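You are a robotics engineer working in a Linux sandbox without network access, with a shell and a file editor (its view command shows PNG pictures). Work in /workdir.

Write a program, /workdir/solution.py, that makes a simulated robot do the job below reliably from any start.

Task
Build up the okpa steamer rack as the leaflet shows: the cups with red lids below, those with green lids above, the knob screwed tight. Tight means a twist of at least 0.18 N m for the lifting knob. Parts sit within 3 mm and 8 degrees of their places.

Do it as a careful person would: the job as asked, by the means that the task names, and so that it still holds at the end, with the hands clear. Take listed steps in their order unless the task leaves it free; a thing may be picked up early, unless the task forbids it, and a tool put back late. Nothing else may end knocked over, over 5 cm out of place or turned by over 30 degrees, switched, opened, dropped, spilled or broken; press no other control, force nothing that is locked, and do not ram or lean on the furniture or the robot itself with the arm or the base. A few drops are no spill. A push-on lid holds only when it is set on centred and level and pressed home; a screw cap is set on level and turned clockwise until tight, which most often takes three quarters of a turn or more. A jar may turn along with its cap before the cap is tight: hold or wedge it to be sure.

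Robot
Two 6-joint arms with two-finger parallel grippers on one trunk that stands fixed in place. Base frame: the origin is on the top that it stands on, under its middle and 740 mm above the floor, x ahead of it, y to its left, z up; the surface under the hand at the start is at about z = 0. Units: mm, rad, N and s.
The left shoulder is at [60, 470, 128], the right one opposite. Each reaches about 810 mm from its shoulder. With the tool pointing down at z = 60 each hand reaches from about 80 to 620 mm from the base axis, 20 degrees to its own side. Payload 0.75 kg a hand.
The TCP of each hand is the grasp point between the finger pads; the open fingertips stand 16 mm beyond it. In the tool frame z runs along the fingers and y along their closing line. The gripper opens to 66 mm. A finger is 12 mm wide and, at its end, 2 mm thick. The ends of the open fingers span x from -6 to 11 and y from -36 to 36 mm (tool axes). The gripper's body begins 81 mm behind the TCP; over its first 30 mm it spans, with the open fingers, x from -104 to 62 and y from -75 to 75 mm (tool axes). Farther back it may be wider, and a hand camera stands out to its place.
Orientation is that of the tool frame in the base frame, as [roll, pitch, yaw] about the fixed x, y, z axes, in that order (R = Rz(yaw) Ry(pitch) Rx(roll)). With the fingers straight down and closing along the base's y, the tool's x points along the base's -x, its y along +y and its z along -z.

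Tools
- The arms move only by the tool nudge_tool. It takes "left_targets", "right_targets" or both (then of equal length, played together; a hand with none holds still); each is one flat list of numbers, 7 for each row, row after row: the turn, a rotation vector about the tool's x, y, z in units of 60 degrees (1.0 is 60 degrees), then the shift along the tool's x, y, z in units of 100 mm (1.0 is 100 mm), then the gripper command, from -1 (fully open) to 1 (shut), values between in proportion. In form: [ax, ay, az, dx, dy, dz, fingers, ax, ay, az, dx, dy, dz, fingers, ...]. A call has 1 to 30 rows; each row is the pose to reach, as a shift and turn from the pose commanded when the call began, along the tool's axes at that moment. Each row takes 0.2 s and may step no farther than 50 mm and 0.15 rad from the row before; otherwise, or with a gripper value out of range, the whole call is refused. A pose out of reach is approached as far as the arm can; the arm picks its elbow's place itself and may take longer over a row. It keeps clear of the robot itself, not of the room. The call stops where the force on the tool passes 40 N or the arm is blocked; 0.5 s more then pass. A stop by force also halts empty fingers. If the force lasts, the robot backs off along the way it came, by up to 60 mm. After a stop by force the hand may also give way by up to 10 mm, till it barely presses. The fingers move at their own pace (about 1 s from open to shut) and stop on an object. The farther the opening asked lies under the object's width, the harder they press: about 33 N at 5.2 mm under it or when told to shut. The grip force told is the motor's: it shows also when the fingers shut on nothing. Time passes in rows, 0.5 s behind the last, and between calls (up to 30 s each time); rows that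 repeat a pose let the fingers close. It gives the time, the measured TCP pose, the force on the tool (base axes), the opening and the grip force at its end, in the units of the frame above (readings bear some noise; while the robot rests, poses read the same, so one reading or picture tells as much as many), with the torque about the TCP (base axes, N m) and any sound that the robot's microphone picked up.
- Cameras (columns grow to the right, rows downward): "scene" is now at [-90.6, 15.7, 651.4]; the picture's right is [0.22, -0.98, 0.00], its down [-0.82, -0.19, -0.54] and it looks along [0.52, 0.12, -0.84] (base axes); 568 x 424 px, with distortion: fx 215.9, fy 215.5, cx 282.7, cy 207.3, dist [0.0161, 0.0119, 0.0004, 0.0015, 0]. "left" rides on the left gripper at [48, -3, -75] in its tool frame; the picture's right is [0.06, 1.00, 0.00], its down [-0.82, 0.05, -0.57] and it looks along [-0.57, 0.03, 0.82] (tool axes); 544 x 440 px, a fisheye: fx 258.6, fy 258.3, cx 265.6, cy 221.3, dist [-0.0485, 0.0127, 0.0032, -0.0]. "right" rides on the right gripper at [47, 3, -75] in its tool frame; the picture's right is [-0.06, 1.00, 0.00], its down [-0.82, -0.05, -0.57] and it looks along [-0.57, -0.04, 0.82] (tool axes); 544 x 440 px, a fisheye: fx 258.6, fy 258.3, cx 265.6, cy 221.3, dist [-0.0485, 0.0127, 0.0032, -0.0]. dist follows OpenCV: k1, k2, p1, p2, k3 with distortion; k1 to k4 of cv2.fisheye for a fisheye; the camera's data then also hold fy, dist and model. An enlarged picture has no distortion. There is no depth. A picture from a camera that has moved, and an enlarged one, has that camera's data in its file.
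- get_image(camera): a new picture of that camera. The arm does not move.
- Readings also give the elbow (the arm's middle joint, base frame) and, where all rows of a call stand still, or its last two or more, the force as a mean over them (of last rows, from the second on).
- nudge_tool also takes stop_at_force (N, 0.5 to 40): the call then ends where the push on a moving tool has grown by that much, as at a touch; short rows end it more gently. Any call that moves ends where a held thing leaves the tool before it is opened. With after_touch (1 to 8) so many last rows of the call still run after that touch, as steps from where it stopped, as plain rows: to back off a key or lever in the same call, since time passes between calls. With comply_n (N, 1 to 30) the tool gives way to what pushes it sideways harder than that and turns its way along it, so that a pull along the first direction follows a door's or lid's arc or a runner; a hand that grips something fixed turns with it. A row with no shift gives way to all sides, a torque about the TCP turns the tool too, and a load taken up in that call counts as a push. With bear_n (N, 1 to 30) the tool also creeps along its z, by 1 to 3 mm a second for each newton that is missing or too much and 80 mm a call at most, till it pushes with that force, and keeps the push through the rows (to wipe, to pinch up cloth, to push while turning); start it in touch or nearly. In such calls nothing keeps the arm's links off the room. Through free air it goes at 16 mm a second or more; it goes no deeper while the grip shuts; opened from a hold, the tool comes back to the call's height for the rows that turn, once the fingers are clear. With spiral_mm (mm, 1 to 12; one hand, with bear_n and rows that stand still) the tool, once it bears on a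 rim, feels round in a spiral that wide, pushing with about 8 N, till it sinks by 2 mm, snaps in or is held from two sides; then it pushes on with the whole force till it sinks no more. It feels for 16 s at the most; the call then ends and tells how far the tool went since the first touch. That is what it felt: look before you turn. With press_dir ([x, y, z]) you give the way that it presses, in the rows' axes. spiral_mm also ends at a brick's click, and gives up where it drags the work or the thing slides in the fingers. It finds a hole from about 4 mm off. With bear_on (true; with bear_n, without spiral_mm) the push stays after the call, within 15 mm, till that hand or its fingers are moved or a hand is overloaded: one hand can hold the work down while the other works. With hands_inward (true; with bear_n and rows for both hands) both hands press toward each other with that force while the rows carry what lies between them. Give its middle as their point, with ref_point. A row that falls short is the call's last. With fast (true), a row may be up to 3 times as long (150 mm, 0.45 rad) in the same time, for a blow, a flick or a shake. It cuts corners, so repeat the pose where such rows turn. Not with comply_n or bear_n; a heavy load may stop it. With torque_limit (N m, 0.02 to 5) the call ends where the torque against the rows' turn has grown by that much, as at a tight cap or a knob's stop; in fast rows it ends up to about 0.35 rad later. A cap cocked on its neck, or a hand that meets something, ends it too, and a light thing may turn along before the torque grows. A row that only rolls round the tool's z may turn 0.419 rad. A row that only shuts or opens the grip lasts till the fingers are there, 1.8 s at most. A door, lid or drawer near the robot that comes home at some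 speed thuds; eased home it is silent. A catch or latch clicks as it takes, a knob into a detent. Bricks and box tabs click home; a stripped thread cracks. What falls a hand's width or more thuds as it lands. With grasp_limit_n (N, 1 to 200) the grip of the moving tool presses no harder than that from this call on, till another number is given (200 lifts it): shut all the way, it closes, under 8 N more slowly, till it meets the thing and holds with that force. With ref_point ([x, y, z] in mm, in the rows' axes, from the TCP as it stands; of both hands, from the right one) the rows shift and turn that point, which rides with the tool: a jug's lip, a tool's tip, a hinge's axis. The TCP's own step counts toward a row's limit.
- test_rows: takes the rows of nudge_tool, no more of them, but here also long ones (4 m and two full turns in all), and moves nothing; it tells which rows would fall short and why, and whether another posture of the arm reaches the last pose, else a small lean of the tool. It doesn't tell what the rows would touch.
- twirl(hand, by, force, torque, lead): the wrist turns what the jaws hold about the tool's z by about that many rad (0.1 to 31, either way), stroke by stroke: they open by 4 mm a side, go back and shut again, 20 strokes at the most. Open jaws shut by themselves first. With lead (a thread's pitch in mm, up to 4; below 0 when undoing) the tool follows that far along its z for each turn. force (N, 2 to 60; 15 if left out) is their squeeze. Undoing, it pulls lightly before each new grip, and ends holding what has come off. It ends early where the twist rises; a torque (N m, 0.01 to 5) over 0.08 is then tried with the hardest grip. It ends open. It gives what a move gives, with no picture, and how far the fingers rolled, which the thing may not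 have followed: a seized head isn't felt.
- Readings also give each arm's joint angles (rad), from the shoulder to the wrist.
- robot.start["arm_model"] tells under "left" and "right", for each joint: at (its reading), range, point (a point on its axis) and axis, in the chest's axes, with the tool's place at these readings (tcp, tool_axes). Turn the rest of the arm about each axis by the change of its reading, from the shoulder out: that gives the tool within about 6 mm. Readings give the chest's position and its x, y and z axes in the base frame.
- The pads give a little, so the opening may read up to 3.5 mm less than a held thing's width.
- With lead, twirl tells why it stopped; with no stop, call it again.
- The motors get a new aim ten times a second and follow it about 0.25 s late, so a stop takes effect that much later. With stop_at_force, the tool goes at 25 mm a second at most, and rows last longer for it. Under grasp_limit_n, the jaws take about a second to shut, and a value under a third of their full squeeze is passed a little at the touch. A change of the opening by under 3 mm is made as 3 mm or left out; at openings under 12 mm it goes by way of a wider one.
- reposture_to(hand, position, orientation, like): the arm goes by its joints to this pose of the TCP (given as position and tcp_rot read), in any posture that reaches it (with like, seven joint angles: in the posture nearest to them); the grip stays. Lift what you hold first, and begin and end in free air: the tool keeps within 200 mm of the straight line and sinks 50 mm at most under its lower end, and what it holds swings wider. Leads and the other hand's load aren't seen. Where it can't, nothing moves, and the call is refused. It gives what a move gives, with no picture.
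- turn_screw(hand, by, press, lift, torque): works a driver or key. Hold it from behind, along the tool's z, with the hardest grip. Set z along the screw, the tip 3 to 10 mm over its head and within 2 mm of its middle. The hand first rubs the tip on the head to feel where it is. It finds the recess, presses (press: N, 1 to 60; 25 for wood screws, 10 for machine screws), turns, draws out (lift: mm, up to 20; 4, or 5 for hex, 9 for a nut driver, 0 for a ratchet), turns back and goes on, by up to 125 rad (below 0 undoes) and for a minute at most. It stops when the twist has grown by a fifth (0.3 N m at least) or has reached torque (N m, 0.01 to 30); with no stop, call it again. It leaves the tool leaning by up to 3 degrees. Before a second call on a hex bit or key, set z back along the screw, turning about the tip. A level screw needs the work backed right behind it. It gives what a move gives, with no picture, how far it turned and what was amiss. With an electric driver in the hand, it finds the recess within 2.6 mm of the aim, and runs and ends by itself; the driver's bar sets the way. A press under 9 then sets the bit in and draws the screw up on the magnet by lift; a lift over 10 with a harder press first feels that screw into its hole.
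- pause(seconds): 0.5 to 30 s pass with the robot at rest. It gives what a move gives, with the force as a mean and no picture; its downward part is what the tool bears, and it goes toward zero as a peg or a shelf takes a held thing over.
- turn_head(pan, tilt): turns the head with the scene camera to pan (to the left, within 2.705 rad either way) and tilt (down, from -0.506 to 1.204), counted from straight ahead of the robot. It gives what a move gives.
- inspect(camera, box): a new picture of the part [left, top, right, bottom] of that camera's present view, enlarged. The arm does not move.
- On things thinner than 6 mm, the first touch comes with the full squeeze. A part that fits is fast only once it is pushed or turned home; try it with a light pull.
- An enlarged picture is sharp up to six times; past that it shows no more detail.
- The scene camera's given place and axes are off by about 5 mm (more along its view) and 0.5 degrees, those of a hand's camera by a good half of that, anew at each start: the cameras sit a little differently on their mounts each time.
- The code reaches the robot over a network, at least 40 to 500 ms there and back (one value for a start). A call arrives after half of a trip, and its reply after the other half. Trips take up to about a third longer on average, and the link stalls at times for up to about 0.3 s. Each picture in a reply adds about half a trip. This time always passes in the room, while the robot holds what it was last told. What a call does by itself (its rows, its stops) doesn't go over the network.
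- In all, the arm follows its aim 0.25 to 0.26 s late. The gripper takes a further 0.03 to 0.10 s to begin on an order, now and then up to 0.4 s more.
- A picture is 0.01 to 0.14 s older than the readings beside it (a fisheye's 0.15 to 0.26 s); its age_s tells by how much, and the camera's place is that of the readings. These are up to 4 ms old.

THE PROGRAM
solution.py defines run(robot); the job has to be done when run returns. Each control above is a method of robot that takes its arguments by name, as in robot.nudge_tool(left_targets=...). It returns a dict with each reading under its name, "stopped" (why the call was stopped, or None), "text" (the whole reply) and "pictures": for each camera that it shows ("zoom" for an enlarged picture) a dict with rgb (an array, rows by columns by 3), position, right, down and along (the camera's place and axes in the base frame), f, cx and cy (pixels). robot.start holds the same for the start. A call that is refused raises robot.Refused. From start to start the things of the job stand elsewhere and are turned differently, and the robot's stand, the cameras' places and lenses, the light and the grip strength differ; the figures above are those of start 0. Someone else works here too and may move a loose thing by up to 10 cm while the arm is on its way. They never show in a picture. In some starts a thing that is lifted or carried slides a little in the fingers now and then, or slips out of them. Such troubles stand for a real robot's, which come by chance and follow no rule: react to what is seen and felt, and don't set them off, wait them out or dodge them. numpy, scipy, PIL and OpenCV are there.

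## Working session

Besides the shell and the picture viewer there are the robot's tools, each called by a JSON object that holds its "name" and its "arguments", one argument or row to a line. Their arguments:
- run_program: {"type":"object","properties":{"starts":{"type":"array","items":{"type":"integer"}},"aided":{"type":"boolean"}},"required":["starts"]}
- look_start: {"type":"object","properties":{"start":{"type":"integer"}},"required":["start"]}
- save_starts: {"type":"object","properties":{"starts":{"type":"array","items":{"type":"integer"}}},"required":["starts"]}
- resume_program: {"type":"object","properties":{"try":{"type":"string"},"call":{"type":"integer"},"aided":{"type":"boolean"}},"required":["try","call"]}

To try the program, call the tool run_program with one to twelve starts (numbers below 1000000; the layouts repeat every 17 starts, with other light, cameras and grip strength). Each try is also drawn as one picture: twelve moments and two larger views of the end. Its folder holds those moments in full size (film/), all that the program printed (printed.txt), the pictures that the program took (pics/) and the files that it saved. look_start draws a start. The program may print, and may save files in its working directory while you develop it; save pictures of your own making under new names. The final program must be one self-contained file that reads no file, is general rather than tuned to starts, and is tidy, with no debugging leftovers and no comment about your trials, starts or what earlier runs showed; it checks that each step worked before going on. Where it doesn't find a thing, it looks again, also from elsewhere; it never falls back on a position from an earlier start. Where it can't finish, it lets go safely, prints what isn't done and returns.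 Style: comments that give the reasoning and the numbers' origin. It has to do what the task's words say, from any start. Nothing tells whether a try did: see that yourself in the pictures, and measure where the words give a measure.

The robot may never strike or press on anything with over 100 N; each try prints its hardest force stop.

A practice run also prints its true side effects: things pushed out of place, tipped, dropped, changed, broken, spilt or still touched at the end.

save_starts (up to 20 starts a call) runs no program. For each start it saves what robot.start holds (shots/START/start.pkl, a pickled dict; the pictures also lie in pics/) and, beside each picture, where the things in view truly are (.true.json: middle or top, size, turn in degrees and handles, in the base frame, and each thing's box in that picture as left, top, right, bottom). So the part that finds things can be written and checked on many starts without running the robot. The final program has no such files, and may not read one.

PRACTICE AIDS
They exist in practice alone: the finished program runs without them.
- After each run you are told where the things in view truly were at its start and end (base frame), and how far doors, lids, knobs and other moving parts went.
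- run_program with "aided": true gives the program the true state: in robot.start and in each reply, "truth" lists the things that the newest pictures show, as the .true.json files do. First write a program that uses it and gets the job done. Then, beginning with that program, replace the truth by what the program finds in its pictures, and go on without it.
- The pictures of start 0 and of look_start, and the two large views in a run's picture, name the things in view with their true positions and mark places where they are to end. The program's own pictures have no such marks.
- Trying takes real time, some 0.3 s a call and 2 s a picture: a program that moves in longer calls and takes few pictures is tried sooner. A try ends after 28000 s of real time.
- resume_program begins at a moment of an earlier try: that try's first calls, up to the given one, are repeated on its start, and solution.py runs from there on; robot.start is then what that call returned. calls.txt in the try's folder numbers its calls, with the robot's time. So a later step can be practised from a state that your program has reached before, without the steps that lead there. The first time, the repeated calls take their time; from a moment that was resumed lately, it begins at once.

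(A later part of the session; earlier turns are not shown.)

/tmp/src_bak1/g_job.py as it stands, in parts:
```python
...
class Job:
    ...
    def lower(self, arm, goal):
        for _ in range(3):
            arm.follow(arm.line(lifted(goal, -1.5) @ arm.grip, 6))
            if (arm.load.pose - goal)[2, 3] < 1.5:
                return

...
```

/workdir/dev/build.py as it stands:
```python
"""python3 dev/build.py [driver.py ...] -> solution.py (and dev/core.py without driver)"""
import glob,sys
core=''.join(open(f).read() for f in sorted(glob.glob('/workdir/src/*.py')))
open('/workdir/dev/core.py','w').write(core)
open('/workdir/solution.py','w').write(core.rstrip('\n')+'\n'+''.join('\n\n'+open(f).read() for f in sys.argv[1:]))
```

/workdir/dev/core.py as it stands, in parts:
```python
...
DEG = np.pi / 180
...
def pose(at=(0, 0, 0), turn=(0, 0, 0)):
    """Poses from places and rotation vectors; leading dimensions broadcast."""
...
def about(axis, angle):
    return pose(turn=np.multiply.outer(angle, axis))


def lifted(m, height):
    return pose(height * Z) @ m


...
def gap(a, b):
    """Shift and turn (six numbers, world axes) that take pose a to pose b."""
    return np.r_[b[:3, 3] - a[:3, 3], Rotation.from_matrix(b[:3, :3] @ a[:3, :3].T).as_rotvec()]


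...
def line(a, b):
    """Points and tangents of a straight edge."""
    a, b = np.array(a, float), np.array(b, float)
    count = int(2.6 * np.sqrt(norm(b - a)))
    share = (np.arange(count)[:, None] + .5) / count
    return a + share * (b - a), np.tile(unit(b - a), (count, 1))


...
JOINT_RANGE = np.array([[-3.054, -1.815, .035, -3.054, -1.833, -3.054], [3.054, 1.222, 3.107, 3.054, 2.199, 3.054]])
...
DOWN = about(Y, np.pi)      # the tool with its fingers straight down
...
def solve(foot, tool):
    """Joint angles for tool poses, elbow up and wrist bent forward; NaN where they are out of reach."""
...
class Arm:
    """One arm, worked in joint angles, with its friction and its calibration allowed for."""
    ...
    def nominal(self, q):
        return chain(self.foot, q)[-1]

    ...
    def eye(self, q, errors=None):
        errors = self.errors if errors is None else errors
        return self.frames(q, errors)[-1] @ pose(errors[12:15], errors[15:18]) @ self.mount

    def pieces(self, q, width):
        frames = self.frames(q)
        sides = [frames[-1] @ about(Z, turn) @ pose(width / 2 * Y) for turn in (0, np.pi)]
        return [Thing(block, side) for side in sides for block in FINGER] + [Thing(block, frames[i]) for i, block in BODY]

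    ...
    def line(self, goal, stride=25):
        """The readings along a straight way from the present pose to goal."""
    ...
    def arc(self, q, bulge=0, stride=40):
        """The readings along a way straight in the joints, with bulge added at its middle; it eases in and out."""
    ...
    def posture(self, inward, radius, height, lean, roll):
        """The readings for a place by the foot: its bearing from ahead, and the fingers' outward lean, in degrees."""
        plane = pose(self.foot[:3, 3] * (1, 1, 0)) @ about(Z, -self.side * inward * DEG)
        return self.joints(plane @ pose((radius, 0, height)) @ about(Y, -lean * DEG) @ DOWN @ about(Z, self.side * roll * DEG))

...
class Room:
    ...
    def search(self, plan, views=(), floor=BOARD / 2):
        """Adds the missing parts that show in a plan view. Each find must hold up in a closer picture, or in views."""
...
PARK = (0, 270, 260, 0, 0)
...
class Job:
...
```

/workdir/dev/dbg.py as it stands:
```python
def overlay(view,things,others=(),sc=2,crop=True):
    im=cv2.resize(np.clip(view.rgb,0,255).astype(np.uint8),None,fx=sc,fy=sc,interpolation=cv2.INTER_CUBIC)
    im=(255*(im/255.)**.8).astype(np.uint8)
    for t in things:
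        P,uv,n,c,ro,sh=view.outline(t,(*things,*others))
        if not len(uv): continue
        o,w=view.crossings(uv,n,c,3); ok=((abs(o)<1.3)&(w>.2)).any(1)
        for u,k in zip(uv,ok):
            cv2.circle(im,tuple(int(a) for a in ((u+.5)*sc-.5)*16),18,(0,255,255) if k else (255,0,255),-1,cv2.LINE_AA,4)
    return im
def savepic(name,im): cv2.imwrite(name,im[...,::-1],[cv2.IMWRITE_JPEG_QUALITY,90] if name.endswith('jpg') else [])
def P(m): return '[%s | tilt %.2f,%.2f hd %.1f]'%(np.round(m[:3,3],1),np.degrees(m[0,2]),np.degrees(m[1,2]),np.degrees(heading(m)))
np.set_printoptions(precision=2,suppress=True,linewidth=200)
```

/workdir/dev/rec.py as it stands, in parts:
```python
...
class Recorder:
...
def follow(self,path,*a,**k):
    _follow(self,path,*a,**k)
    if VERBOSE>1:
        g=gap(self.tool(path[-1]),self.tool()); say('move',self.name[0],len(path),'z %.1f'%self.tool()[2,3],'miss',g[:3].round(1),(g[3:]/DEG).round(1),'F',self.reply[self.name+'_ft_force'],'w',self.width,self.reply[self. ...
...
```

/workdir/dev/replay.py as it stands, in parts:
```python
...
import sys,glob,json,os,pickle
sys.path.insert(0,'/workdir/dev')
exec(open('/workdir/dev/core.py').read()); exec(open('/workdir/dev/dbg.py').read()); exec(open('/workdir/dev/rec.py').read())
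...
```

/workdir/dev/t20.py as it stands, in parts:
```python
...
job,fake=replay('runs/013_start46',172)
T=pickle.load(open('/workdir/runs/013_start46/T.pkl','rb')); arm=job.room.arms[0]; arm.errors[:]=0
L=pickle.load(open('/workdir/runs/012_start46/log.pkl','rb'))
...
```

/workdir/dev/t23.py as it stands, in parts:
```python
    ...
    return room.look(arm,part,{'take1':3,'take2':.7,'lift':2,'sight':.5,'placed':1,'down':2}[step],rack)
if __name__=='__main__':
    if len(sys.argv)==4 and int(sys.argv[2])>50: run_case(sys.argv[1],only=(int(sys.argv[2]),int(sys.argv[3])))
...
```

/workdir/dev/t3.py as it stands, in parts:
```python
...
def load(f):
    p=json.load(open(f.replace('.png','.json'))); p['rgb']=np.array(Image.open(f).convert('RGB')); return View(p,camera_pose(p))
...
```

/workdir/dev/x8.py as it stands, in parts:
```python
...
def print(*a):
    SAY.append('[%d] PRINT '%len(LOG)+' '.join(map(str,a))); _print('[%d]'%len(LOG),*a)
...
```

View /workdir/runs/018_start47/plan_227.jpg

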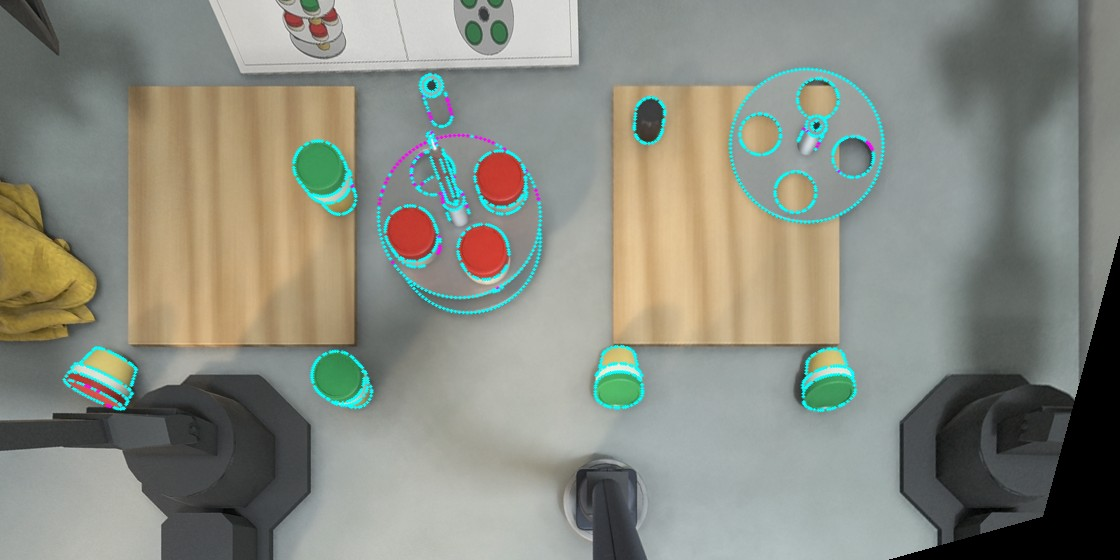

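```bash
cd /workdir && cat dev/x7.py; cat runs/013_start46/printed.txt | cut -c1-250 | head -60; grep -n "test_rows" runs/01[0-3]*/solution.py | head
```

```text
def run(robot):
    global VERBOSE
    rec=Recorder(robot); job=restore('/workdir/runs/009_start46/cp_061.pkl',rec); JOB.append(job); room=job.room
    try:
        # self collision map
        rng=np.random.default_rng(0); T=[]
        arm=room.arms[0]; arm.resume()
        while len(T)<150:
            r=rng.uniform(110,260); a=rng.uniform(-1.6,1.2); d=rng.uniform(0,2*np.pi)
            m=pose((60+r*np.cos(a),470+r*np.sin(a),rng.uniform(40,150)))@about(Z,d)@about(Y,-rng.choice([0,15,30,45,55])*DEG)@DOWN@about(Z,rng.choice([0,np.pi]))
            q=solve(arm.foot,m)
            if not ((q>JOINT_RANGE[0]+.2)&(q<JOINT_RANGE[1]-.2)).all(): continue
            c=clearance(arm.pieces((q-arm.errors[:6])[None],66),FIXTURES,-100)[0]
            if c<0: continue
            s=gap(np.eye(4),inv(arm.nominal(arm.command))@m)
            try: t=rec.test_rows(left_targets=[*s[3:]/(60*DEG),*s[:3]/100,-1])['text']
            except robot.Refused as e: t='REF '+str(e)
            T.append((m,q,t))
        pickle.dump(T,open('T.pkl','wb'))
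        room.survey()
        knob=[t for t in room.things if t.kind=='knob'][0]
        goal=room.rack[0].pose@pose(ROD_TOP*Z)
        arm,grip=plan_take(room,knob,[goal])
        job.take(arm,knob,grip); say('width',arm.width)
        goal=plan_put(room,arm,[goal]); checkpoint(job)
        try: job.put(arm,goal)
        except Trouble as e: say('T',e)
        checkpoint(job)
        job.sight(arm); say(P(inv(room.rack[0].pose)@knob.pose))
        for k in range(6):
            r=rec.twirl(hand=arm.name,by=3,force=15,torque=.25,lead=1); arm.note(r); say(r['text'].split('right_position')[0][-500:] if k==0 else '', [l for l in r['text'].split('\n') if not l.startswith(('left_','right_','chest','head'))], r['stopped'])
            v=room.zoom(knob.skin); fit([v],[knob],[loose(knob)],room.things,12); say('knob',knob.support,P(inv(room.rack[0].pose)@knob.pose),'tool',P(inv(room.rack[0].pose)@arm.tool()))
    except Trouble as e: say('TROUBLE',e); print(e)
    finally: finish()
runs/013_start46/solution.py:1352:            try: t=rec.test_rows(left_targets=[*s[3:]/(60*DEG),*s[:3]/100,-1])['text']
```

```bash
cd /workdir && cat > /tmp/d2.py <<'E'
import sys; sys.path.insert(0,'/workdir/dev')
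from replay import *
import collections,re
T=pickle.load(open('runs/013_start46/T.pkl','rb'))
print(collections.Counter(re.sub(r'[\d.]+','#',t)[:260] for m,q,t in T).most_common(6))
for m,q,t in T:
    if 'itself' in t or 'short' in t and 'no row' not in t.lower(): print(P(m),q, t[:200])
E
python3 /tmp/d2.py | cut -c1-400 | head -50
```

```text
[('every row is in reach', 130), ('left hand would fall short: row # (row #: joint # at its end (# is at the shoulder); short by # mm and # rad; another posture of the arm reaches the last pose)', 10), ("left hand would fall short: row # (row #: the arm would meet the robot's body; short by # mm and # rad; no clear posture reaches the last pose from here; it does with the tool turned by [-#, #, -#
[[ 55.  237.7  43.7] | tilt 25.31,-31.63 hd -51.3] [-2.22 -0.24  2.79  1.22  0.82  0.84] left hand would fall short: row 1 (row 1: the arm would meet the robot's body; short by 125.0 mm and 0.698 rad; another posture of the arm reaches the last pose)
[[170.7 693.2 135. ] | tilt 0.00,0.00 hd 5.3] [ 1.11 -0.31  2.21 -0.    1.24 -2.12] left hand would fall short: row 1 (row 1: joint 6 at its end (1 is at the shoulder); short by 84.0 mm and 0.82 rad; another posture of the arm reaches the last pose)
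[[155.8 235.2 137.9] | tilt 14.61,-2.54 hd -9.9] [-1.37 -0.37  2.28  0.27  1.15  1.84] left hand would fall short: row 1 (row 1: joint 6 at its end (1 is at the shoulder); short by 92.0 mm and 0.855 rad; another posture of the arm reaches the last pose)
[[252.5 482.1  56. ] | tilt 27.18,-38.26 hd 125.4] [ 0.98 -0.1   2.73 -0.96  1.2   2.63] left hand would fall short: row 1 (row 1: the arm would meet the robot's body; short by 10.0 mm and 0.052 rad; no clear posture reaches the last pose from here; it does with the tool turned by [-0.087
[[151.8 648.1  95. ] | tilt 25.75,12.57 hd 26.0] [ 1.56 -0.65  2.69 -0.59  0.94 -1.73] left hand would fall short: row 1 (row 1: joint 6 at its end (1 is at the shoulder); short by 66.0 mm and 0.559 rad; another posture of the arm reaches the last pose)
[[173.5 601.1 117.9] | tilt 12.68,7.69 hd 31.3] [ 0.98 -0.77  2.59 -0.12  1.09 -2.66] left hand would fall short: row 1 (row 1: joint 6 at its end (1 is at the shoulder); short by 30.0 mm and 0.279 rad; another posture of the arm reaches the last pose)
[[ 89.8 303.9  87.1] | tilt -40.06,6.04 hd -8.6] [-0.84 -0.09  2.41 -0.47  1.49  2.66] left hand would fall short: row 1 (row 1: joint 6 at its end (1 is at the shoulder); short by 71.0 mm and 0.628 rad; another posture of the arm reaches the last pose)
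[[121.2 281.8 115.2] | tilt 13.56,-5.99 hd -23.8] [-1.49 -0.58  2.5   0.26  1.1   1.97] left hand would fall short: row 1 (row 1: joint 6 at its end (1 is at the shoulder); short by 76.0 mm and 0.646 rad; another posture of the arm reaches the last pose)
[[204.2 531.8  77.6] | tilt 12.06,-8.63 hd 144.4] [ 0.73 -0.64  2.67 -0.29  1.07  1.49] left hand would fall short: row 1 (row 1: the arm would meet the robot's body; short by 7.0 mm and 0.017 rad; no clear posture reaches the last pose from here; it does with the tool turned by [-0.419,
[[166.2 283.8 113.8] | tilt 14.60,-2.61 hd -10.1] [-1.27 -0.5   2.46  0.26  1.08  1.94] left hand would fall short: row 1 (row 1: joint 6 at its end (1 is at the shoulder); short by 74.0 mm and 0.75 rad; another posture of the arm reaches the last pose)
[[ 85.7 329.8  61.1] | tilt -27.19,-9.03 hd 18.4] [-0.73 -0.42  2.69 -0.49  1.2   2.34] left hand would fall short: row 1 (row 1: the arm would meet the robot's body; short by 65.0 mm and 0.524 rad; no clear posture reaches the last pose from here)
[[144.6 308.4 138.7] | tilt 28.19,-5.08 hd -10.2] [-1.67 -0.68  2.55  0.55  1.28  1.49] left hand would fall short: row 1 (row 1: joint 6 at its end (1 is at the shoulder); short by 74.0 mm and 0.803 rad; another posture of the arm reaches the last pose)
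[[142.9 597.7  82.4] | tilt -12.87,7.37 hd 150.2] [ 0.67 -0.53  2.59  0.26  1.19  1.08] left hand would fall short: row 1 (row 1: the arm would meet the robot's body; short by 29.0 mm and 0.052 rad; no clear posture reaches the last pose from here; it does with the tool turned by [-0.227
[[214.5 532.4  55.8] | tilt 0.00,0.00 hd 83.1] [ 0.38 -0.47  2.63  0.    0.98  2.07] left hand would fall short: row 1 (row 1: the arm would meet the robot's body; short by 12.0 mm and 0.07 rad; no clear posture reaches the last pose from here; it does with the tool turned by [0.035, 
[[187.7 486.1  82.4] | tilt -5.38,40.16 hd -82.4] [-0.7  -0.27  2.61  0.5   1.45 -2.64] left hand would fall short: row 1 (row 1: the arm would meet the robot's body; short by 27.0 mm and 0.209 rad; no clear posture reaches the last pose from here)
[[210.7 467.6  62. ] | tilt -17.41,-22.75 hd 52.6] [ 0.35 -0.19  2.49 -0.28  1.31  2.71] left hand would fall short: row 1 (row 1: the arm would meet the robot's body; short by 3.0 mm and 0.035 rad; no clear posture reaches the last pose from here; it does with the tool turned by [0.14, 0
[[200.2 485.2  52.3] | tilt 14.77,1.31 hd -174.9] [ 0.12 -0.83  2.85 -0.01  0.86  0.04] left hand would fall short: row 1 (row 1: the arm would meet the robot's body; short by 3.0 mm and 0.0 rad; no clear posture reaches the last pose from here; it does with the tool turned by [-0.192, 0
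[[ 55.4 309.1 106.9] | tilt -46.65,5.14 hd -6.3] [-0.85 -0.11  2.46 -0.58  1.6   2.64] left hand would fall short: row 1 (row 1: joint 6 at its end (1 is at the shoulder); short by 77.0 mm and 0.646 rad; another posture of the arm reaches the last pose)
[[176.4 558.7  82.7] | tilt 7.97,-12.51 hd -57.5] [ 0.98 -0.55  2.6  -0.26  1.21 -1.05] left hand would fall short: row 1 (row 1: the arm would meet the robot's body; short by 25.0 mm and 0.209 rad; no clear posture reaches the last pose from here)
[[104.9 235.7  58.1] | tilt -11.02,9.92 hd -42.0] [-1.27 -0.06  2.27 -0.15  1.16  2.68] left hand would fall short: row 1 (row 1: joint 6 at its end (1 is at the shoulder); short by 70.0 mm and 0.436 rad; another posture of the arm reaches the last pose)
```

```bash
cd /workdir && cat > dev/x11.py <<'E'
# maps where the controller stops the hand by the arm's own foot
def run(robot):
    rec=Recorder(robot); job=Job(rec); room=job.room; arm=room.arms[0]
    arm.follow(arm.arc(arm.posture(*PARK))); T=[]
    def probe(m,tag,opening=66):
        q=solve(arm.foot,np.array([lifted(m,h) for h in (140,105,70,35,0)]))
        if not ((q>JOINT_RANGE[0]+.1)&(q<JOINT_RANGE[1]-.1)).all(): return False
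        path=np.vstack([np.linspace(arm.command,q[0],9)[1:],q[1:]])
        rows=[]
        for p in arm.nominal(path):
            s=gap(np.eye(4),inv(arm.nominal(arm.command))@p); rows+=[*s[3:]/(60*DEG),*s[:3]/100,1-opening/33]
        try: t=robot.test_rows(left_targets=rows)['text']
        except robot.Refused as e: t='REF '+str(e)
        T.append((tag,m,opening,q,t)); return True
    t0=time.time()
    cup=pose((152,603,25))@about(Z,164*DEG)@about(Y,75*DEG)@pose(-25.75*Z)
    for lean in (45,55,65,75,90,105):
        for spin in (-30,-15,0,15,30):
            probe(cup@about(Z,(180+spin)*DEG)@pose(47*Z)@about(Y,-lean*DEG)@DOWN,('cup',lean,spin))
            probe(cup@about(Z,spin*DEG)@pose(47*Z)@about(Y,-lean*DEG)@DOWN,('cup0',lean,spin))
    rng=np.random.default_rng(int(abs(robot.start['left_position'][1])*10)); n=0
    while n<400 and time.time()-t0<900:
        r=rng.uniform(90,200); a=rng.uniform(-1.7,1.4); d=rng.uniform(0,2*np.pi)
        m=pose((60+r*np.cos(a),470+r*np.sin(a),20))@about(Z,d)@about(Y,-rng.choice([0,0,15,30,45,55])*DEG)@DOWN@about(Z,rng.choice([0,np.pi]))
        n+=probe(m,'r',rng.choice([66,66,66,30]))
    pickle.dump(T,open('T.pkl','wb')); print(len(T),time.time()-t0)
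E
python3 dev/build.py dev/dbg.py dev/rec.py dev/x11.py
```

```text
(no output)
```

{"name": "run_program", "arguments": {
  "starts": [47,46],
  "aided": true
}}

```text
start 47: the program ran to its end; ended at 25 s after 429 calls; force stops 0; side effects: none; picture: runs/019_start47/film.png
truly, at the start (base frame, mm): steamer stand middle [328.0, 171.0, 80.0], turned 166.0 degrees; steamer tier middle [418.0, 490.0, 24.0], turned -90.0 degrees; red okpa cup middle [152.0, 603.0, 25.0], turned 16.0 degrees; red okpa cup middle [238.0, -165.0, 35.0], turned 130.0 degrees; red okpa cup middle [275.0, 341.0, 35.0], turned -50.0 degrees; red okpa cup middle [334.0, 45.0, 25.0], turned -165.0 degrees; steamer tier middle [443.0, -248.0, 24.0], turned -59.0 degrees; green okpa cup middle [151.0, -266.0, 26.0], turned -146.0 degrees; green okpa cup middle [144.0, 312.0, 26.0], turned -174.0 degrees; green okpa cup middle [154.0, -16.0, 25.0], turned -117.0 degrees; green okpa cup middle [380.0, 328.0, 35.0], turned 93.0 degrees; spacer sleeve middle [490.0, 205.0, 20.0], turned -113.0 degrees; lifting knob middle [464.0, -53.0, 23.0], turned -39.0 degrees; right cup board middle [360.0, -150.0, 5.0], turned -90.0 degrees; steamer leaflet middle [640.0, 245.0, 133.0], turned -89.0 degrees; left cup board middle [360.0, 450.0, 5.0], turned -90.0 degrees
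truly, at the end (base frame, mm): steamer stand middle [328.0, 171.0, 80.0], turned 166.0 degrees; steamer tier middle [418.0, 490.0, 24.0], turned -90.0 degrees; red okpa cup middle [152.0, 603.0, 25.0], turned 16.0 degrees; red okpa cup middle [238.0, -165.0, 35.0], turned 130.0 degrees; red okpa cup middle [275.0, 341.0, 35.0], turned -50.0 degrees; red okpa cup middle [334.0, 45.0, 25.0], turned -165.0 degrees; steamer tier middle [443.0, -248.0, 24.0], turned -59.0 degrees; green okpa cup middle [151.0, -266.0, 26.0], turned -146.0 degrees; green okpa cup middle [144.0, 312.0, 26.0], turned -174.0 degrees; green okpa cup middle [154.0, -16.0, 25.0], turned -117.0 degrees; green okpa cup middle [380.0, 328.0, 35.0], turned 93.0 degrees; spacer sleeve middle [490.0, 205.0, 20.0], turned -113.0 degrees; lifting knob middle [464.0, -53.0, 23.0], turned -39.0 degrees; right cup board middle [360.0, -150.0, 5.0], turned -90.0 degrees; left cup board middle [360.0, 450.0, 5.0], turned -90.0 degrees; yellow t-shirt middle [300.0, 744.0, 35.0], its own corners (two of the hem, then the upper outer ends) [[295.0, 663.0, 2.0], [277.0, 739.0, 1.0], [398.0, 761.0, 1.0], [227.0, 683.0, 3.0]], the middle of its top edge [352.0, 836.0, 2.0], 17% lying open
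427 85.11229705810547

start 46: the program ran to its end; ended at 38 s after 429 calls; force stops 0; side effects: none; picture: runs/019_start46/film.png
truly, at the start (base frame, mm): steamer stand middle [271.0, 97.0, 80.0], turned 176.0 degrees; steamer tier middle [396.0, 396.0, 24.0], turned 93.0 degrees; red okpa cup middle [204.0, 465.0, 35.0], turned 103.0 degrees; red okpa cup middle [20.0, -296.0, 26.0], turned 34.0 degrees; red okpa cup middle [66.0, 237.0, 26.0], turned 124.0 degrees; red okpa cup middle [444.0, -90.0, 25.0], turned -176.0 degrees; steamer tier middle [485.0, -333.0, 24.0], turned 95.0 degrees; green okpa cup middle [261.0, -362.0, 35.0], turned 149.0 degrees; green okpa cup middle [238.0, 379.0, 35.0], turned 130.0 degrees; green okpa cup middle [258.0, -261.0, 35.0], turned -175.0 degrees; green okpa cup middle [482.0, -22.0, 26.0], turned -22.0 degrees; spacer sleeve middle [325.0, 266.0, 29.0], turned 6.0 degrees; lifting knob middle [499.0, 116.0, 14.0], turned 27.0 degrees; yellow t-shirt middle [300.0, 644.0, 35.0], its own corners (two of the hem, then the upper outer ends) [[295.0, 563.0, 2.0], [277.0, 639.0, 1.0], [398.0, 661.0, 1.0], [227.0, 583.0, 3.0]], the middle of its top edge [352.0, 736.0, 2.0], 17% lying open; left cup board middle [360.0, 365.0, 5.0], turned -90.0 degrees; right cup board middle [355.0, -281.0, 5.0], turned -91.0 degrees
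truly, at the end (base frame, mm): steamer stand middle [271.0, 97.0, 80.0], turned 176.0 degrees; steamer tier middle [396.0, 396.0, 24.0], turned 93.0 degrees; red okpa cup middle [204.0, 465.0, 35.0], turned 103.0 degrees; red okpa cup middle [20.0, -296.0, 26.0], turned 34.0 degrees; red okpa cup middle [66.0, 237.0, 26.0], turned 124.0 degrees; red okpa cup middle [444.0, -90.0, 25.0], turned -176.0 degrees; steamer tier middle [485.0, -333.0, 24.0], turned 95.0 degrees; green okpa cup middle [261.0, -362.0, 35.0], turned 149.0 degrees; green okpa cup middle [238.0, 379.0, 35.0], turned 130.0 degrees; green okpa cup middle [258.0, -261.0, 35.0], turned -175.0 degrees; green okpa cup middle [482.0, -22.0, 26.0], turned -22.0 degrees; spacer sleeve middle [325.0, 266.0, 29.0], turned 6.0 degrees; lifting knob middle [499.0, 116.0, 14.0], turned 27.0 degrees; left cup board middle [360.0, 365.0, 5.0], turned -90.0 degrees; yellow t-shirt middle [300.0, 644.0, 35.0], its own corners (two of the hem, then the upper outer ends) [[295.0, 563.0, 2.0], [277.0, 639.0, 1.0], [398.0, 661.0, 1.0], [227.0, 583.0, 3.0]], the middle of its top edge [352.0, 736.0, 2.0], 17% lying open; right cup board middle [355.0, -281.0, 5.0], turned -91.0 degrees
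427 103.02355241775513
```

```bash
cd /workdir && cat > /tmp/d3.py <<'E'
import sys; sys.path.insert(0,'/workdir/dev')
from replay import *
import collections,re
T=pickle.load(open('runs/019_start47/T.pkl','rb'))
for tag,m,o,q,t in T:
    if tag!='r': print(tag,q[-1],t[:230].replace('left hand would fall short: ',''))
T+=pickle.load(open('runs/019_start46/T.pkl','rb'))
for k,v in collections.Counter(re.sub(r'-?[\d.]+','#',t)[:160] for _,m,o,q,t in T).most_common(12): print(v,k)
E
python3 /tmp/d3.py | cut -c1-330
```

```text
('cup0', 45, -30) [ 2.02 -0.42  2.92 -0.87  0.96  0.07] row 11, 12 (row 11: the arm would meet the robot's body; short by 34.0 mm and 0.0 rad; no clear posture reaches the last pose from here)
('cup0', 45, -15) [ 1.83 -0.38  2.83 -0.7   0.95 -0.4 ] row 11, 12 (row 11: the arm would meet the robot's body; short by 22.0 mm and 0.0 rad; no clear posture reaches the last pose from here; it does with the tool turned by [-0.401, 0.209, -0.244] rad about
('cup0', 45, 0) [ 1.71 -0.28  2.72 -0.57  1.01 -0.77] row 11, 12 (row 11: the arm would meet the robot's body; short by 7.0 mm and 0.0 rad; no clear posture reaches the last pose from here; it does with the tool turned by [-0.209, 0.07, -0.122] rad about t
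('cup0', 45, 15) [ 1.64 -0.15  2.61 -0.48  1.11 -1.04] row 12 (row 12: the arm would meet the robot's body; short by 23.0 mm and 0.0 rad; no clear posture reaches the last pose from here; it does with the tool turned by [-0.192, -0.157, -0.035] rad about th
('cup', 45, 30) [ 2.32  1.08  2.52 -0.84  1.7   2.95] row 7, 8, 9, 10, 11, 12 (row 7: the arm would meet the robot's body; short by 3.0 mm and 0.07 rad; no clear posture reaches the last pose from here)
('cup0', 45, 30) [ 1.61 -0.    2.51 -0.42  1.23 -1.26] row 8, 9, 10, 11, 12 (row 8: joint 6 at its end (1 is at the shoulder); short by 8.0 mm and 1.728 rad; another posture of the arm reaches the last pose)
('cup0', 55, -30) [ 1.83 -0.66  2.98 -0.81  0.81 -0.23] row 11, 12 (row 11: the arm would meet the robot's body; short by 31.0 mm and 0.0 rad; no clear posture reaches the last pose from here)
('cup0', 55, -15) [ 1.63 -0.54  2.86 -0.58  0.82 -0.73] row 11, 12 (row 11: the arm would meet the robot's body; short by 19.0 mm and 0.0 rad; no clear posture reaches the last pose from here; it does with the tool turned by [-0.454, 0.209, -0.175] rad about
('cup0', 55, 0) [ 1.53 -0.38  2.73 -0.43  0.92 -1.05] row 11, 12 (row 11: the arm would meet the robot's body; short by 7.0 mm and 0.0 rad; no clear posture reaches the last pose from here; it does with the tool turned by [-0.244, 0.07, -0.087] rad about t
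('cup0', 55, 15) [ 1.49 -0.21  2.61 -0.35  1.06 -1.27] every row is in reach
('cup0', 55, 30) [ 1.47 -0.03  2.49 -0.32  1.21 -1.43] every row is in reach
('cup0', 65, -15) [ 1.34 -0.64  2.87 -0.3   0.71 -1.22] row 11, 12 (row 11: the arm would meet the robot's body; short by 21.0 mm and 0.0 rad; no clear posture reaches the last pose from here; it does with the tool turned by [-0.471, 0.192, -0.087] rad about
('cup0', 65, 0) [ 1.31 -0.43  2.73 -0.23  0.87 -1.4 ] row 11, 12 (row 11: the arm would meet the robot's body; short by 6.0 mm and 0.0 rad; no clear posture reaches the last pose from here; it does with the tool turned by [-0.244, 0.07, -0.052] rad about t
('cup0', 65, 15) [ 1.32 -0.23  2.59 -0.21  1.04 -1.51] every row is in reach
('cup0', 65, 30) [ 1.33 -0.04  2.47 -0.2   1.21 -1.6 ] every row is in reach
('cup0', 75, -15) [ 1.01 -0.65  2.86  0.1   0.69 -1.85] row 11, 12 (row 11: the arm would meet the robot's body; short by 21.0 mm and 0.0 rad; no clear posture reaches the last pose from here; it does with the tool turned by [-0.489, 0.175, 0.0] rad about th
('cup0', 75, 0) [ 1.09 -0.43  2.71  0.    0.86 -1.77] row 11, 12 (row 11: the arm would meet the robot's body; short by 6.0 mm and 0.0 rad; no clear posture reaches the last pose from here; it does with the tool turned by [-0.244, 0.07, 0.0] rad about the 
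('cup0', 75, 15) [ 1.15 -0.23  2.57 -0.05  1.05 -1.75] every row is in reach
('cup0', 75, 30) [ 1.19 -0.03  2.44 -0.09  1.23 -1.76] every row is in reach
('cup0', 90, -15) [ 0.62 -0.5   2.81  0.5   0.84 -2.55] row 11, 12 (row 11: the arm would meet the robot's body; short by 24.0 mm and 0.0 rad; no clear posture reaches the last pose from here; it does with the tool turned by [-0.489, 0.14, 0.14] rad about th
('cup0', 90, 0) [ 0.8  -0.34  2.67  0.28  0.95 -2.25] row 11, 12 (row 11: the arm would meet the robot's body; short by 7.0 mm and 0.0 rad; no clear posture reaches the last pose from here; it does with the tool turned by [-0.244, 0.07, 0.07] rad about the
('cup0', 90, 15) [ 0.91 -0.15  2.53  0.15  1.11 -2.08] every row is in reach
('cup0', 90, 30) [ 1.    0.03  2.4   0.07  1.28 -1.98] every row is in reach
('cup0', 105, -15) [ 0.39 -0.26  2.74  0.63  1.03 -2.9 ] row 11, 12 (row 11: the arm would meet the robot's body; short by 27.0 mm and 0.0 rad; no clear posture reaches the last pose from here; it does with the tool turned by [-0.454, 0.087, 0.262] rad about 
('cup0', 105, 0) [ 0.58 -0.17  2.61  0.44  1.1  -2.56] row 11, 12 (row 11: the arm would meet the robot's body; short by 10.0 mm and 0.0 rad; no clear posture reaches the last pose from here; it does with the tool turned by [-0.209, 0.07, 0.14] rad about th
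('cup0', 105, 15) [ 0.72 -0.03  2.48  0.3   1.22 -2.32] every row is in reach
('cup0', 105, 30) [ 0.83  0.13  2.36  0.21  1.36 -2.15] every row is in reach
283 left hand would fall short: row #, #, # (row #: the arm would meet the robot's body; short by # mm and # rad; no clear posture reaches the last pose from here)
228 every row is in reach
116 left hand would fall short: row #, # (row #: the arm would meet the robot's body; short by # mm and # rad; no clear posture reaches the last pose from here; it 
56 left hand would fall short: row # (row #: the arm would meet the robot's body; short by # mm and # rad; no clear posture reaches the last pose from here; it doe
36 left hand would fall short: row #, #, #, # (row #: the arm would meet the robot's body; short by # mm and # rad; no clear posture reaches the last pose from her
26 left hand would fall short: row #, #, #, #, # (row #: joint # at its end (# is at the shoulder); short by # mm and # rad; no clear posture reaches the last pose
24 left hand would fall short: row #, # (row #: the arm would meet the robot's body; short by # mm and # rad; no clear posture reaches the last pose from here)
20 left hand would fall short: row #, #, # (row #: the arm would meet the robot's body; short by # mm and # rad; no clear posture reaches the last pose from here; 
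12 left hand would fall short: row #, #, #, #, # (row #: joint # at its end (# is at the shoulder); short by # mm and # rad; another posture of the arm reaches the
12 left hand would fall short: row #, #, #, #, #, # (row #: joint # at its end (# is at the shoulder); short by # mm and # rad; no clear posture reaches the last p
10 left hand would fall short: row #, #, # (row #: the arm would meet the robot's body; short by # mm and # rad; another posture of the arm reaches the last pose)
10 left hand would fall short: row #, #, #, #, #, # (row #: joint # at its end (# is at the shoulder); short by # mm and # rad; another posture of the arm reaches 
```

```bash
cd /workdir && cat > dev/t28.py <<'E'
import sys; sys.path.insert(0,'/workdir/dev')
from replay import *
import collections,re
T=pickle.load(open('/workdir/runs/019_start47/T.pkl','rb'))+pickle.load(open('/workdir/runs/019_start46/T.pkl','rb'))
class R: start=pickle.load(open('/workdir/shots/0/start.pkl','rb'))
arm=Arm(R,'left')
B=[];F=[]
for tag,m,o,q,t in T:
    if t.startswith('every'): F.append((m,o)); continue
    g=re.search(r"row (\d+): the arm would meet the robot's body; short by ([\d.]+) mm and ([\d.]+) rad",t)
    if g and int(g[1])>8 and float(g[3])<.02: B.append((lifted(m,35*(12-int(g[1]))+float(g[2])),o))
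print(len(B),len(F))
def pts(L):
    out=[]
    for m,o in L:
        out.append([p.skin-(60,470,0) for p in arm.pieces(solve(arm.foot,m),o)])
    return out
PB,PF=pts(B),pts(F)
if __name__=='__main__':
    import matplotlib; matplotlib.use('Agg'); import matplotlib.pyplot as plt
    fig,ax=plt.subplots(2,2,figsize=(14,12))
    # free space: all points of free and boundary poses
    names=['fing','fing2','fing','fing2','up','fore','wrist','rail','cam','block']
    for k,(a,ids) in enumerate(zip(ax.ravel(),([0,1,2,3],[7],[8],[9]))):
        p=np.vstack([np.vstack([x[i] for i in ids]) for x in PB+PF]); r=np.hypot(p[:,0],p[:,1]); s=(r<170)&(p[:,2]<220)
        a.scatter(r[s],p[s,2],s=1,c=np.arctan2(p[s,1],p[s,0]),cmap='hsv',vmin=-np.pi,vmax=np.pi); a.set_title(names[ids[0]]); a.set_xlim(40,170); a.set_ylim(0,220); a.grid()
    plt.tight_layout(); plt.savefig('/tmp/foot.png',dpi=70)
E
python3 dev/t28.py
```

```text
547 228Traceback (most recent call last):
  File "/workdir/dev/t28.py", line 20, in <module>
    import matplotlib; matplotlib.use('Agg'); import matplotlib.pyplot as plt
    ^^^^^^^^^^^^^^^^^
ModuleNotFoundError: No module named 'matplotlib'
```

View /tmp/foot.png

```text
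The path /tmp/foot.png does not exist. Please provide a valid path.
```

```bash
cd /workdir && python3 - <<'E'
s=open('dev/t28.py').read()
s=s[:s.index("if __name__")]+'''if __name__=='__main__':
    ims=[]
    for ids in ([0,1,2,3],[7],[8],[9]):
        im=np.full((600,480,3),255,np.uint8)
        for r in range(40,200,20): cv2.line(im,((r-40)*3,0),((r-40)*3,600),(200,200,200)); cv2.putText(im,str(r),((r-40)*3,12),0,.4,(0,0,0))
        for z in range(0,200,20): cv2.line(im,(0,599-z*3),(480,599-z*3),(200,200,200)); cv2.putText(im,str(z),(0,599-z*3),0,.4,(0,0,0))
        p=np.vstack([np.vstack([x[i] for i in ids]) for x in PB+PF]); r=np.hypot(p[:,0],p[:,1]); s=(r<199)&(r>41)&(p[:,2]<199)&(p[:,2]>0)
        a=np.degrees(np.arctan2(p[s,1],p[s,0]))%90; d=abs(a-45)/45
        im[(599-p[s,2]*3).astype(int),((r[s]-40)*3).astype(int)]=np.c_[255*d,0*d,255*(1-d)]
        ims.append(im)
    cv2.imwrite('/tmp/foot.png',np.hstack(ims))
'''
open('dev/t28.py','w').write(s)
E
python3 dev/t28.py
```

```text
547 228
```

View /tmp/foot.png

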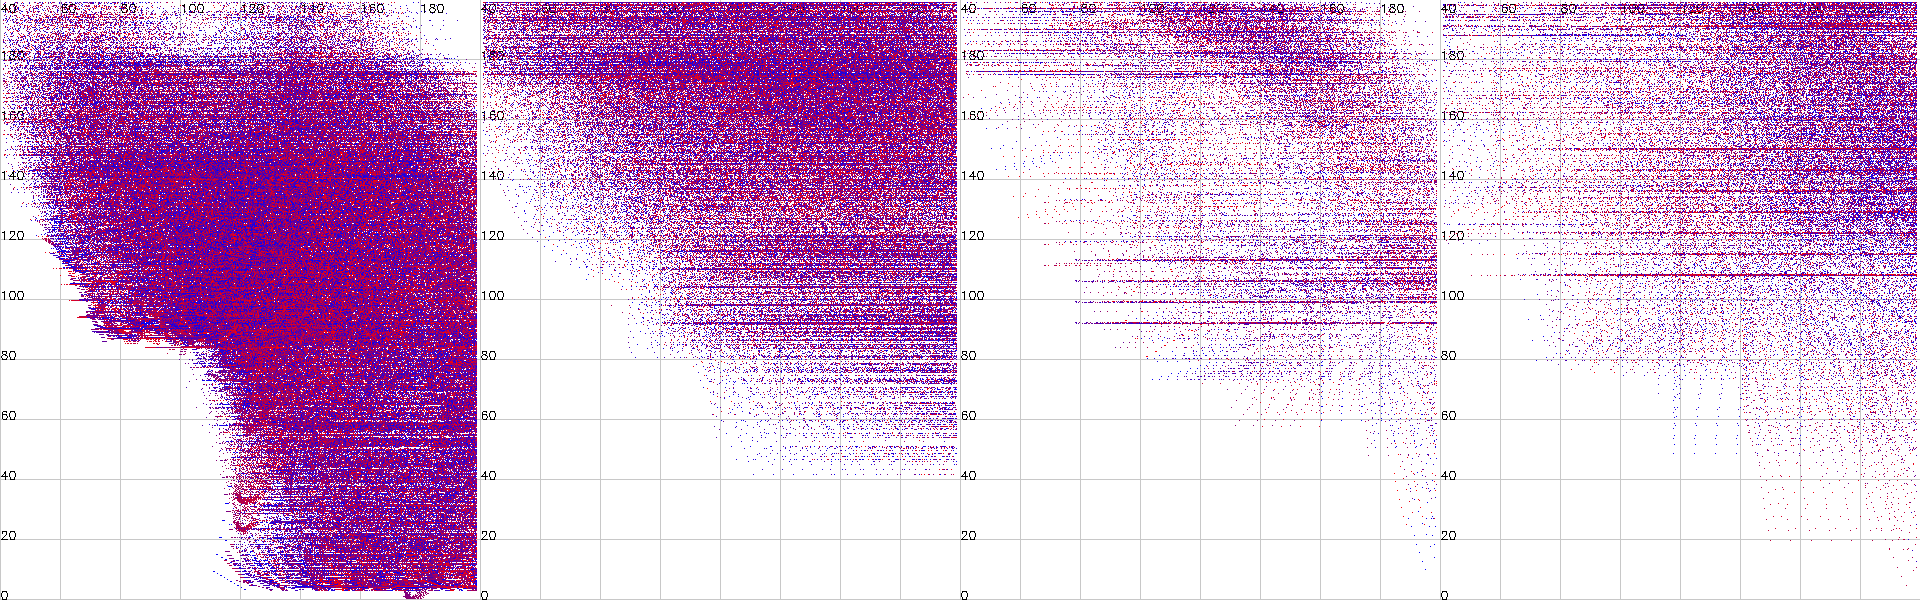

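```bash
cd /workdir && cat > dev/t29.py <<'E'
from t28 import *
def prep(PP,ids): return [np.vstack([x[i] for i in ids]) for x in PP]
def cyl(p,R,H,x0=0): 
    s,e=np.hypot(p[:,0]-x0,p[:,1])-R,p[:,2]-H
    return np.hypot(np.maximum(s,0),np.maximum(e,0))+np.minimum(np.maximum(s,e),0)
def box(p,a,b,H):
    d=np.c_[abs(p[:,0])-a,abs(p[:,1])-b,p[:,2]-H]; return norm(np.maximum(d,0),axis=1)+np.minimum(d.max(1),0)
def stats(n,f,x0):
    r=least_squares(lambda x:np.array([f(i,x) for i in range(len(PB))]),x0,loss='soft_l1',f_scale=2,diff_step=1e-3)
    print(n,r.x.round(1),np.percentile(r.fun,[0,2,10,50,90,98,100]).round(1)); return r
fi,ra,wr=prep(PB,[0,1,2,3]),prep(PB,[7]),prep(PB,[6])
stats('cyl',lambda i,x:min(cyl(fi[i],x[0],x[1]).min()-x[2],cyl(ra[i],x[0],x[1]).min()-x[3]),[100,75,10,10])
stats('box',lambda i,x:min(box(fi[i],x[0],x[4],x[1]).min()-x[2],box(ra[i],x[0],x[4],x[1]).min()-x[3]),[100,75,10,10,100])
r=stats('cyl2',lambda i,x:min(cyl(fi[i],x[0],x[1]).min()-x[2],cyl(ra[i],x[0],x[1]).min()-x[3],cyl(fi[i],x[4],x[5]).min()-x[2],cyl(ra[i],x[4],x[5]).min()-x[3]),[100,75,10,10,45,150])
for i in np.argsort(-abs(r.fun))[:25]:
    m,o=B[i]; print('%.1f'%r.fun[i],o,'r %.0f az %.0f z %.0f'%(np.hypot(m[0,3]-60,m[1,3]-470),np.degrees(np.arctan2(m[1,3]-470,m[0,3]-60)),m[2,3]),'lean %.0f'%np.degrees(np.arccos(-m[2,2])),solve(arm.foot,m))
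E
PYTHONPATH=$PYTHONPATH:dev python3 dev/t29.py
```

```text
547 228
cyl [142.6 117.2 -28.2 -31.2] [-10.6  -7.2  -4.4  -0.6  17.2  44.2  56. ]
box [129.2 113.1 -23.9 -26.1 119.2] [-21.8 -11.2  -5.3  -0.3  17.3  43.9  55.6]
cyl2 [139.1 112.2 -24.8 -26.9  82.7 168.3] [-10.8  -7.1  -4.2  -0.3   6.   14.1  23.1]
23.1 66 r 193 az -49 z 50 lean 30 [-0.85 -0.73  2.9  -0.    0.45  0.  ]
22.8 66 r 163 az -64 z 148 lean 55 [-2.37 -0.81  2.78  0.89  1.58 -2.07]
20.2 30 r 158 az 32 z 84 lean 55 [ 1.17  0.03  2.4  -0.47  1.58  2.77]
18.7 30 r 168 az 43 z 82 lean 55 [-0.02 -0.04  2.51  0.63  1.48 -2.67]
18.2 66 r 196 az -17 z 23 lean 15 [-0.18 -0.41  2.76 -0.22  0.57 -2.49]
17.7 66 r 200 az 11 z 92 lean 45 [ 0.93 -0.71  2.85 -0.96  0.96 -1.34]
16.1 30 r 97 az 65 z 150 lean 55 [ 0.27 -0.33  2.49  0.39  1.87  0.4 ]
15.6 66 r 183 az -77 z 26 lean 15 [-1.48 -0.48  2.79  0.2   0.6  -0.61]
15.3 30 r 192 az 27 z 57 lean 30 [ 0.03 -0.62  2.82  0.66  0.73  1.73]
14.6 66 r 146 az -8 z 157 lean 55 [ 1.16 -0.72  2.71 -0.79  1.72 -0.92]
14.3 30 r 153 az -16 z 94 lean 30 [-0.69 -0.29  2.45  0.31  1.43  0.53]
14.1 66 r 169 az 14 z 128 lean 55 [ 1.46 -0.73  2.82 -0.92  1.48  2.14]
13.9 30 r 182 az 15 z 53 lean 30 [ 0.47 -0.79  2.9  -0.36  0.56  0.64]
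13.9 30 r 183 az 19 z 54 lean 15 [ 0.07 -0.49  2.68  0.31  0.87  1.8 ]
13.8 30 r 165 az 54 z 65 lean 0 [ 0.95 -0.5   2.61 -0.    1.03 -1.28]
13.6 30 r 170 az -38 z 61 lean 0 [-0.66 -0.47  2.61 -0.    1.   -1.36]
12.8 30 r 167 az -13 z 83 lean 55 [ 0.61 -0.09  2.56 -0.67  1.46  2.65]
12.8 30 r 192 az -85 z 115 lean 55 [-0.47 -0.66  2.84 -1.03  1.27 -1.02]
12.6 30 r 116 az 77 z 150 lean 45 [ 0.12 -0.72  2.64  0.59  1.75 -2.31]
12.4 30 r 99 az -89 z 129 lean 45 [-0.66 -0.45  2.56 -0.4   1.72 -0.5 ]
12.4 30 r 159 az -50 z 86 lean 15 [-1.2  -0.6   2.62  0.29  1.13 -1.68]
12.3 66 r 149 az -8 z 131 lean 45 [-1.27 -0.8   2.74  0.74  1.52  1.1 ]
11.4 66 r 186 az 28 z 96 lean 45 [ 1.35 -0.66  2.81 -0.89  1.14 -1.17]
11.4 30 r 105 az -92 z 149 lean 30 [-0.52 -0.96  2.62 -0.49  1.68  1.94]
11.0 30 r 130 az -48 z 127 lean 45 [ 0.32 -0.68  2.7  -0.64  1.61  2.28]
```

```bash
cd /workdir && show(){ awk -v a=$2 -v b=$3 '{n=substr($1,2)+0} n>=a&&n<=b' runs/018_start$1/say.txt | cut -c1-260; echo; }; show 41 415 460; show 48 118 150; show 42 265 300
```

```text
[415] look l drift [-1.7 -0.5  0.1] [-0.1 -0.  -0.3] | stand 0.90 by [-0.1 -0.  -0.1] [-0.  -0.  -0.1] | load 0.95 by [-0.1  1.1  0.2] [-0.1 -0.1  0.3]
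[416] trim 1 [ 1.  -2.2] [-0.1  0.3  0.3] -> [-0.1 -0.1] [ 0.5  0.2 -0.2]
[421] look l drift [-1.9 -0.7  0.2] [ 0.1 -0.3 -0.2] | stand 0.89 by [-0.2 -0.2 -0.5] [ 0.   0.2 -0.2] | green cup 0.96 by [ 1.7 -0.5 -0.7] [-0.  -0.1 -0.2]
[421] ACCEPT? green cup 0.96 [[ 1.4  0.5 -0. ] | tilt -0.28,-0.07 hd 30.0]
[421] TAKE knob right cost 4.2 at [[ 415.4 -218.4   -1.9] | tilt 0.20,0.19 hd 43.4] lean 45 t 699 real 1489 cpu 135
[426] look r drift [-1.3  0.6  1.9] [ 0.   0.1 -0. ] | knob 0.64 by [ 2.2 -1.1 -3. ] [-0.  0. -0.]
[428] PRINT Looking again: the knob is no longer where it was.
[440] SEEN missing [] sightings [7, 7] s(343,-15,79) k(408,-215,20)
[440] TAKE knob right cost 4.3 at [[ 408.7 -215.4    6.6] | tilt -0.06,0.11 hd 119.7] lean 45 t 773 real 1553 cpu 149
[444] look r drift [ 0.9 -1.2 -1.2] [-0.1 -0.1 -0. ] | knob 0.93 by [-1.1  0.1  1.2] [-0. -0.  0.]
[447] look r drift [ 0.6 -1.1 -1.1] [-0.  0. -0.] | knob 0.96 by [-0.1 -0.1  0. ] [ 0.  -0.1  0. ]
[452] look r drift [ 0.  -1.2 -0.4] [-0.  0.  0.] | load 0.85 by [ 0.9  0.6 -1. ] [ 0.1 -0.2 -0.1]
[452] width 34.6
[456] look r drift [ 0.6 -0.8 -0.7] [0.1 0.  0.1] | stand 0.93 by [ 0.  -0.  -0.1] [-0.   0.  -0.2] | load 0.76 by [ 0.5 -0.4 -0.2] [-0.1 -0.1 -0.1]
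[458] dip 7 -> 5.4 [[  0.1  -2.4 171.8] | tilt 1.68,-0.68 hd -119.9] [-0.4, -0.2, 2.1]
[460] look r drift [-0.4 -0.5 -1.3] [0.  0.1 0.1] | stand 0.92 by [0. 0. 0.] [ 0.  -0.  -0.1] | load 0.75 by [0.1 0.8 0.6] [-0.1 -0.1 -0.1]

[120] look r drift [0.7 0.5 1. ] [-0.  0. -0.] | red cup 1.00 by [-0.2 -0.1  0.2] [-0.1 -0.2  0. ]
[123] look r drift [ 1.3 -1.6  2. ] [-0.  -0.1 -0. ] | red cup 0.23 by [ 0.   1.9 -0.7] [-0.2 -0.  -0. ]
[126] PRINT Looking again: the red cup is no longer where it was.
[139] SEEN missing [] sightings [7, 7] t(496,-386,23) s(281,-44,79) r(134,154,24) r(55,301,24) r(276,-308,34) g(369,119,34) g(238,-435,33) g(276,388,34) g(129,-203,26) k(475,-49,6) s(465,82,10 t88) r(418,-246,35)
[139] TAKE red cup right cost 3.0 at [[ 418.4 -246.3    9.3] | tilt -0.33,0.10 hd 164.0] lean 45 t 195 real 482 cpu 72
[143] look r drift [0.7 0.5 1. ] [-0.1 -0.1 -0. ] | red cup 1.00 by [ 0.2 -0.1 -0.3] [0.1 0.1 0. ]
[146] look r drift [0.5 0.4 0.2] [-0.1 -0.2 -0. ] | red cup 0.97 by [-0.1  0.   0.1] [-0.   0.1 -0. ]

[265] look l drift [-0.1  0.  -0.3] [ 0.  -0.1  0.1] | stand 0.95 by [-0.1 -0.2 -0. ] [ 0.  -0.1 -0. ] | sleeve 0.91 by [-0.2  0.7  0. ] [ 0.1 -0.3 -0. ]
[265] ACCEPT? sleeve 0.91 [[0.3 0.9 0. ] | tilt -0.24,0.01 hd 135.0]
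[265] TAKE green cup left cost 3.1 at [[501.8  55.3  -0.2] | tilt -0.27,0.01 hd 177.9] lean 30 t 396 real 881 cpu 94
[269] look l drift [-0.8 -0.1 -0.3] [ 0. -0.  0.] | green cup 1.00 by [ 0.3 -0.1 -0.4] [-0.1 -0.2 -0. ]
[272] look l drift [-0.8 -2.2  0.8] [-0.1  0.1 -0. ] | green cup 0.15 by [3.  9.2 1.8] [-5.1  2.7 -0.1]
[275] PRINT Looking again: the green cup is no longer where it was.
[287] SEEN missing [] sightings [7, 7] t(422,-313,22) s(340,128,78) g(248,-301,34) g(172,-70,24 t74) g(231,431,32) k(484,-17,13) g(488,119,23)
[287] TAKE green cup left cost 2.4 at [[489.1 119.5  -2.6] | tilt -1.42,0.37 hd 165.3] lean 15 t 422 real 929 cpu 105
[291] look l drift [ 0.3 -0.  -0.8] [-0.  0. -0.] | green cup 1.00 by [-1.2 -0.1  1.1] [0.3 0.1 0. ]
[294] look l drift [ 0.5  0.3 -1.1] [-0.  -0.2  0. ] | green cup 0.98 by [-0.4  0.1  0. ] [0.1 0.5 0. ]
[296] trim 1 [ 1.5 -0.6] [-0.1  0.1  0. ] -> [-0.5 -0.1] [-0.1  0.7  0.1]
[300] look l drift [ 0.4 -0.2 -0.4] [-0.  -0.1  0. ] | load 0.95 by [-0.2  0.5 -1.2] [ 0.3  0.5 -0.1]
[300] width 54.2
```

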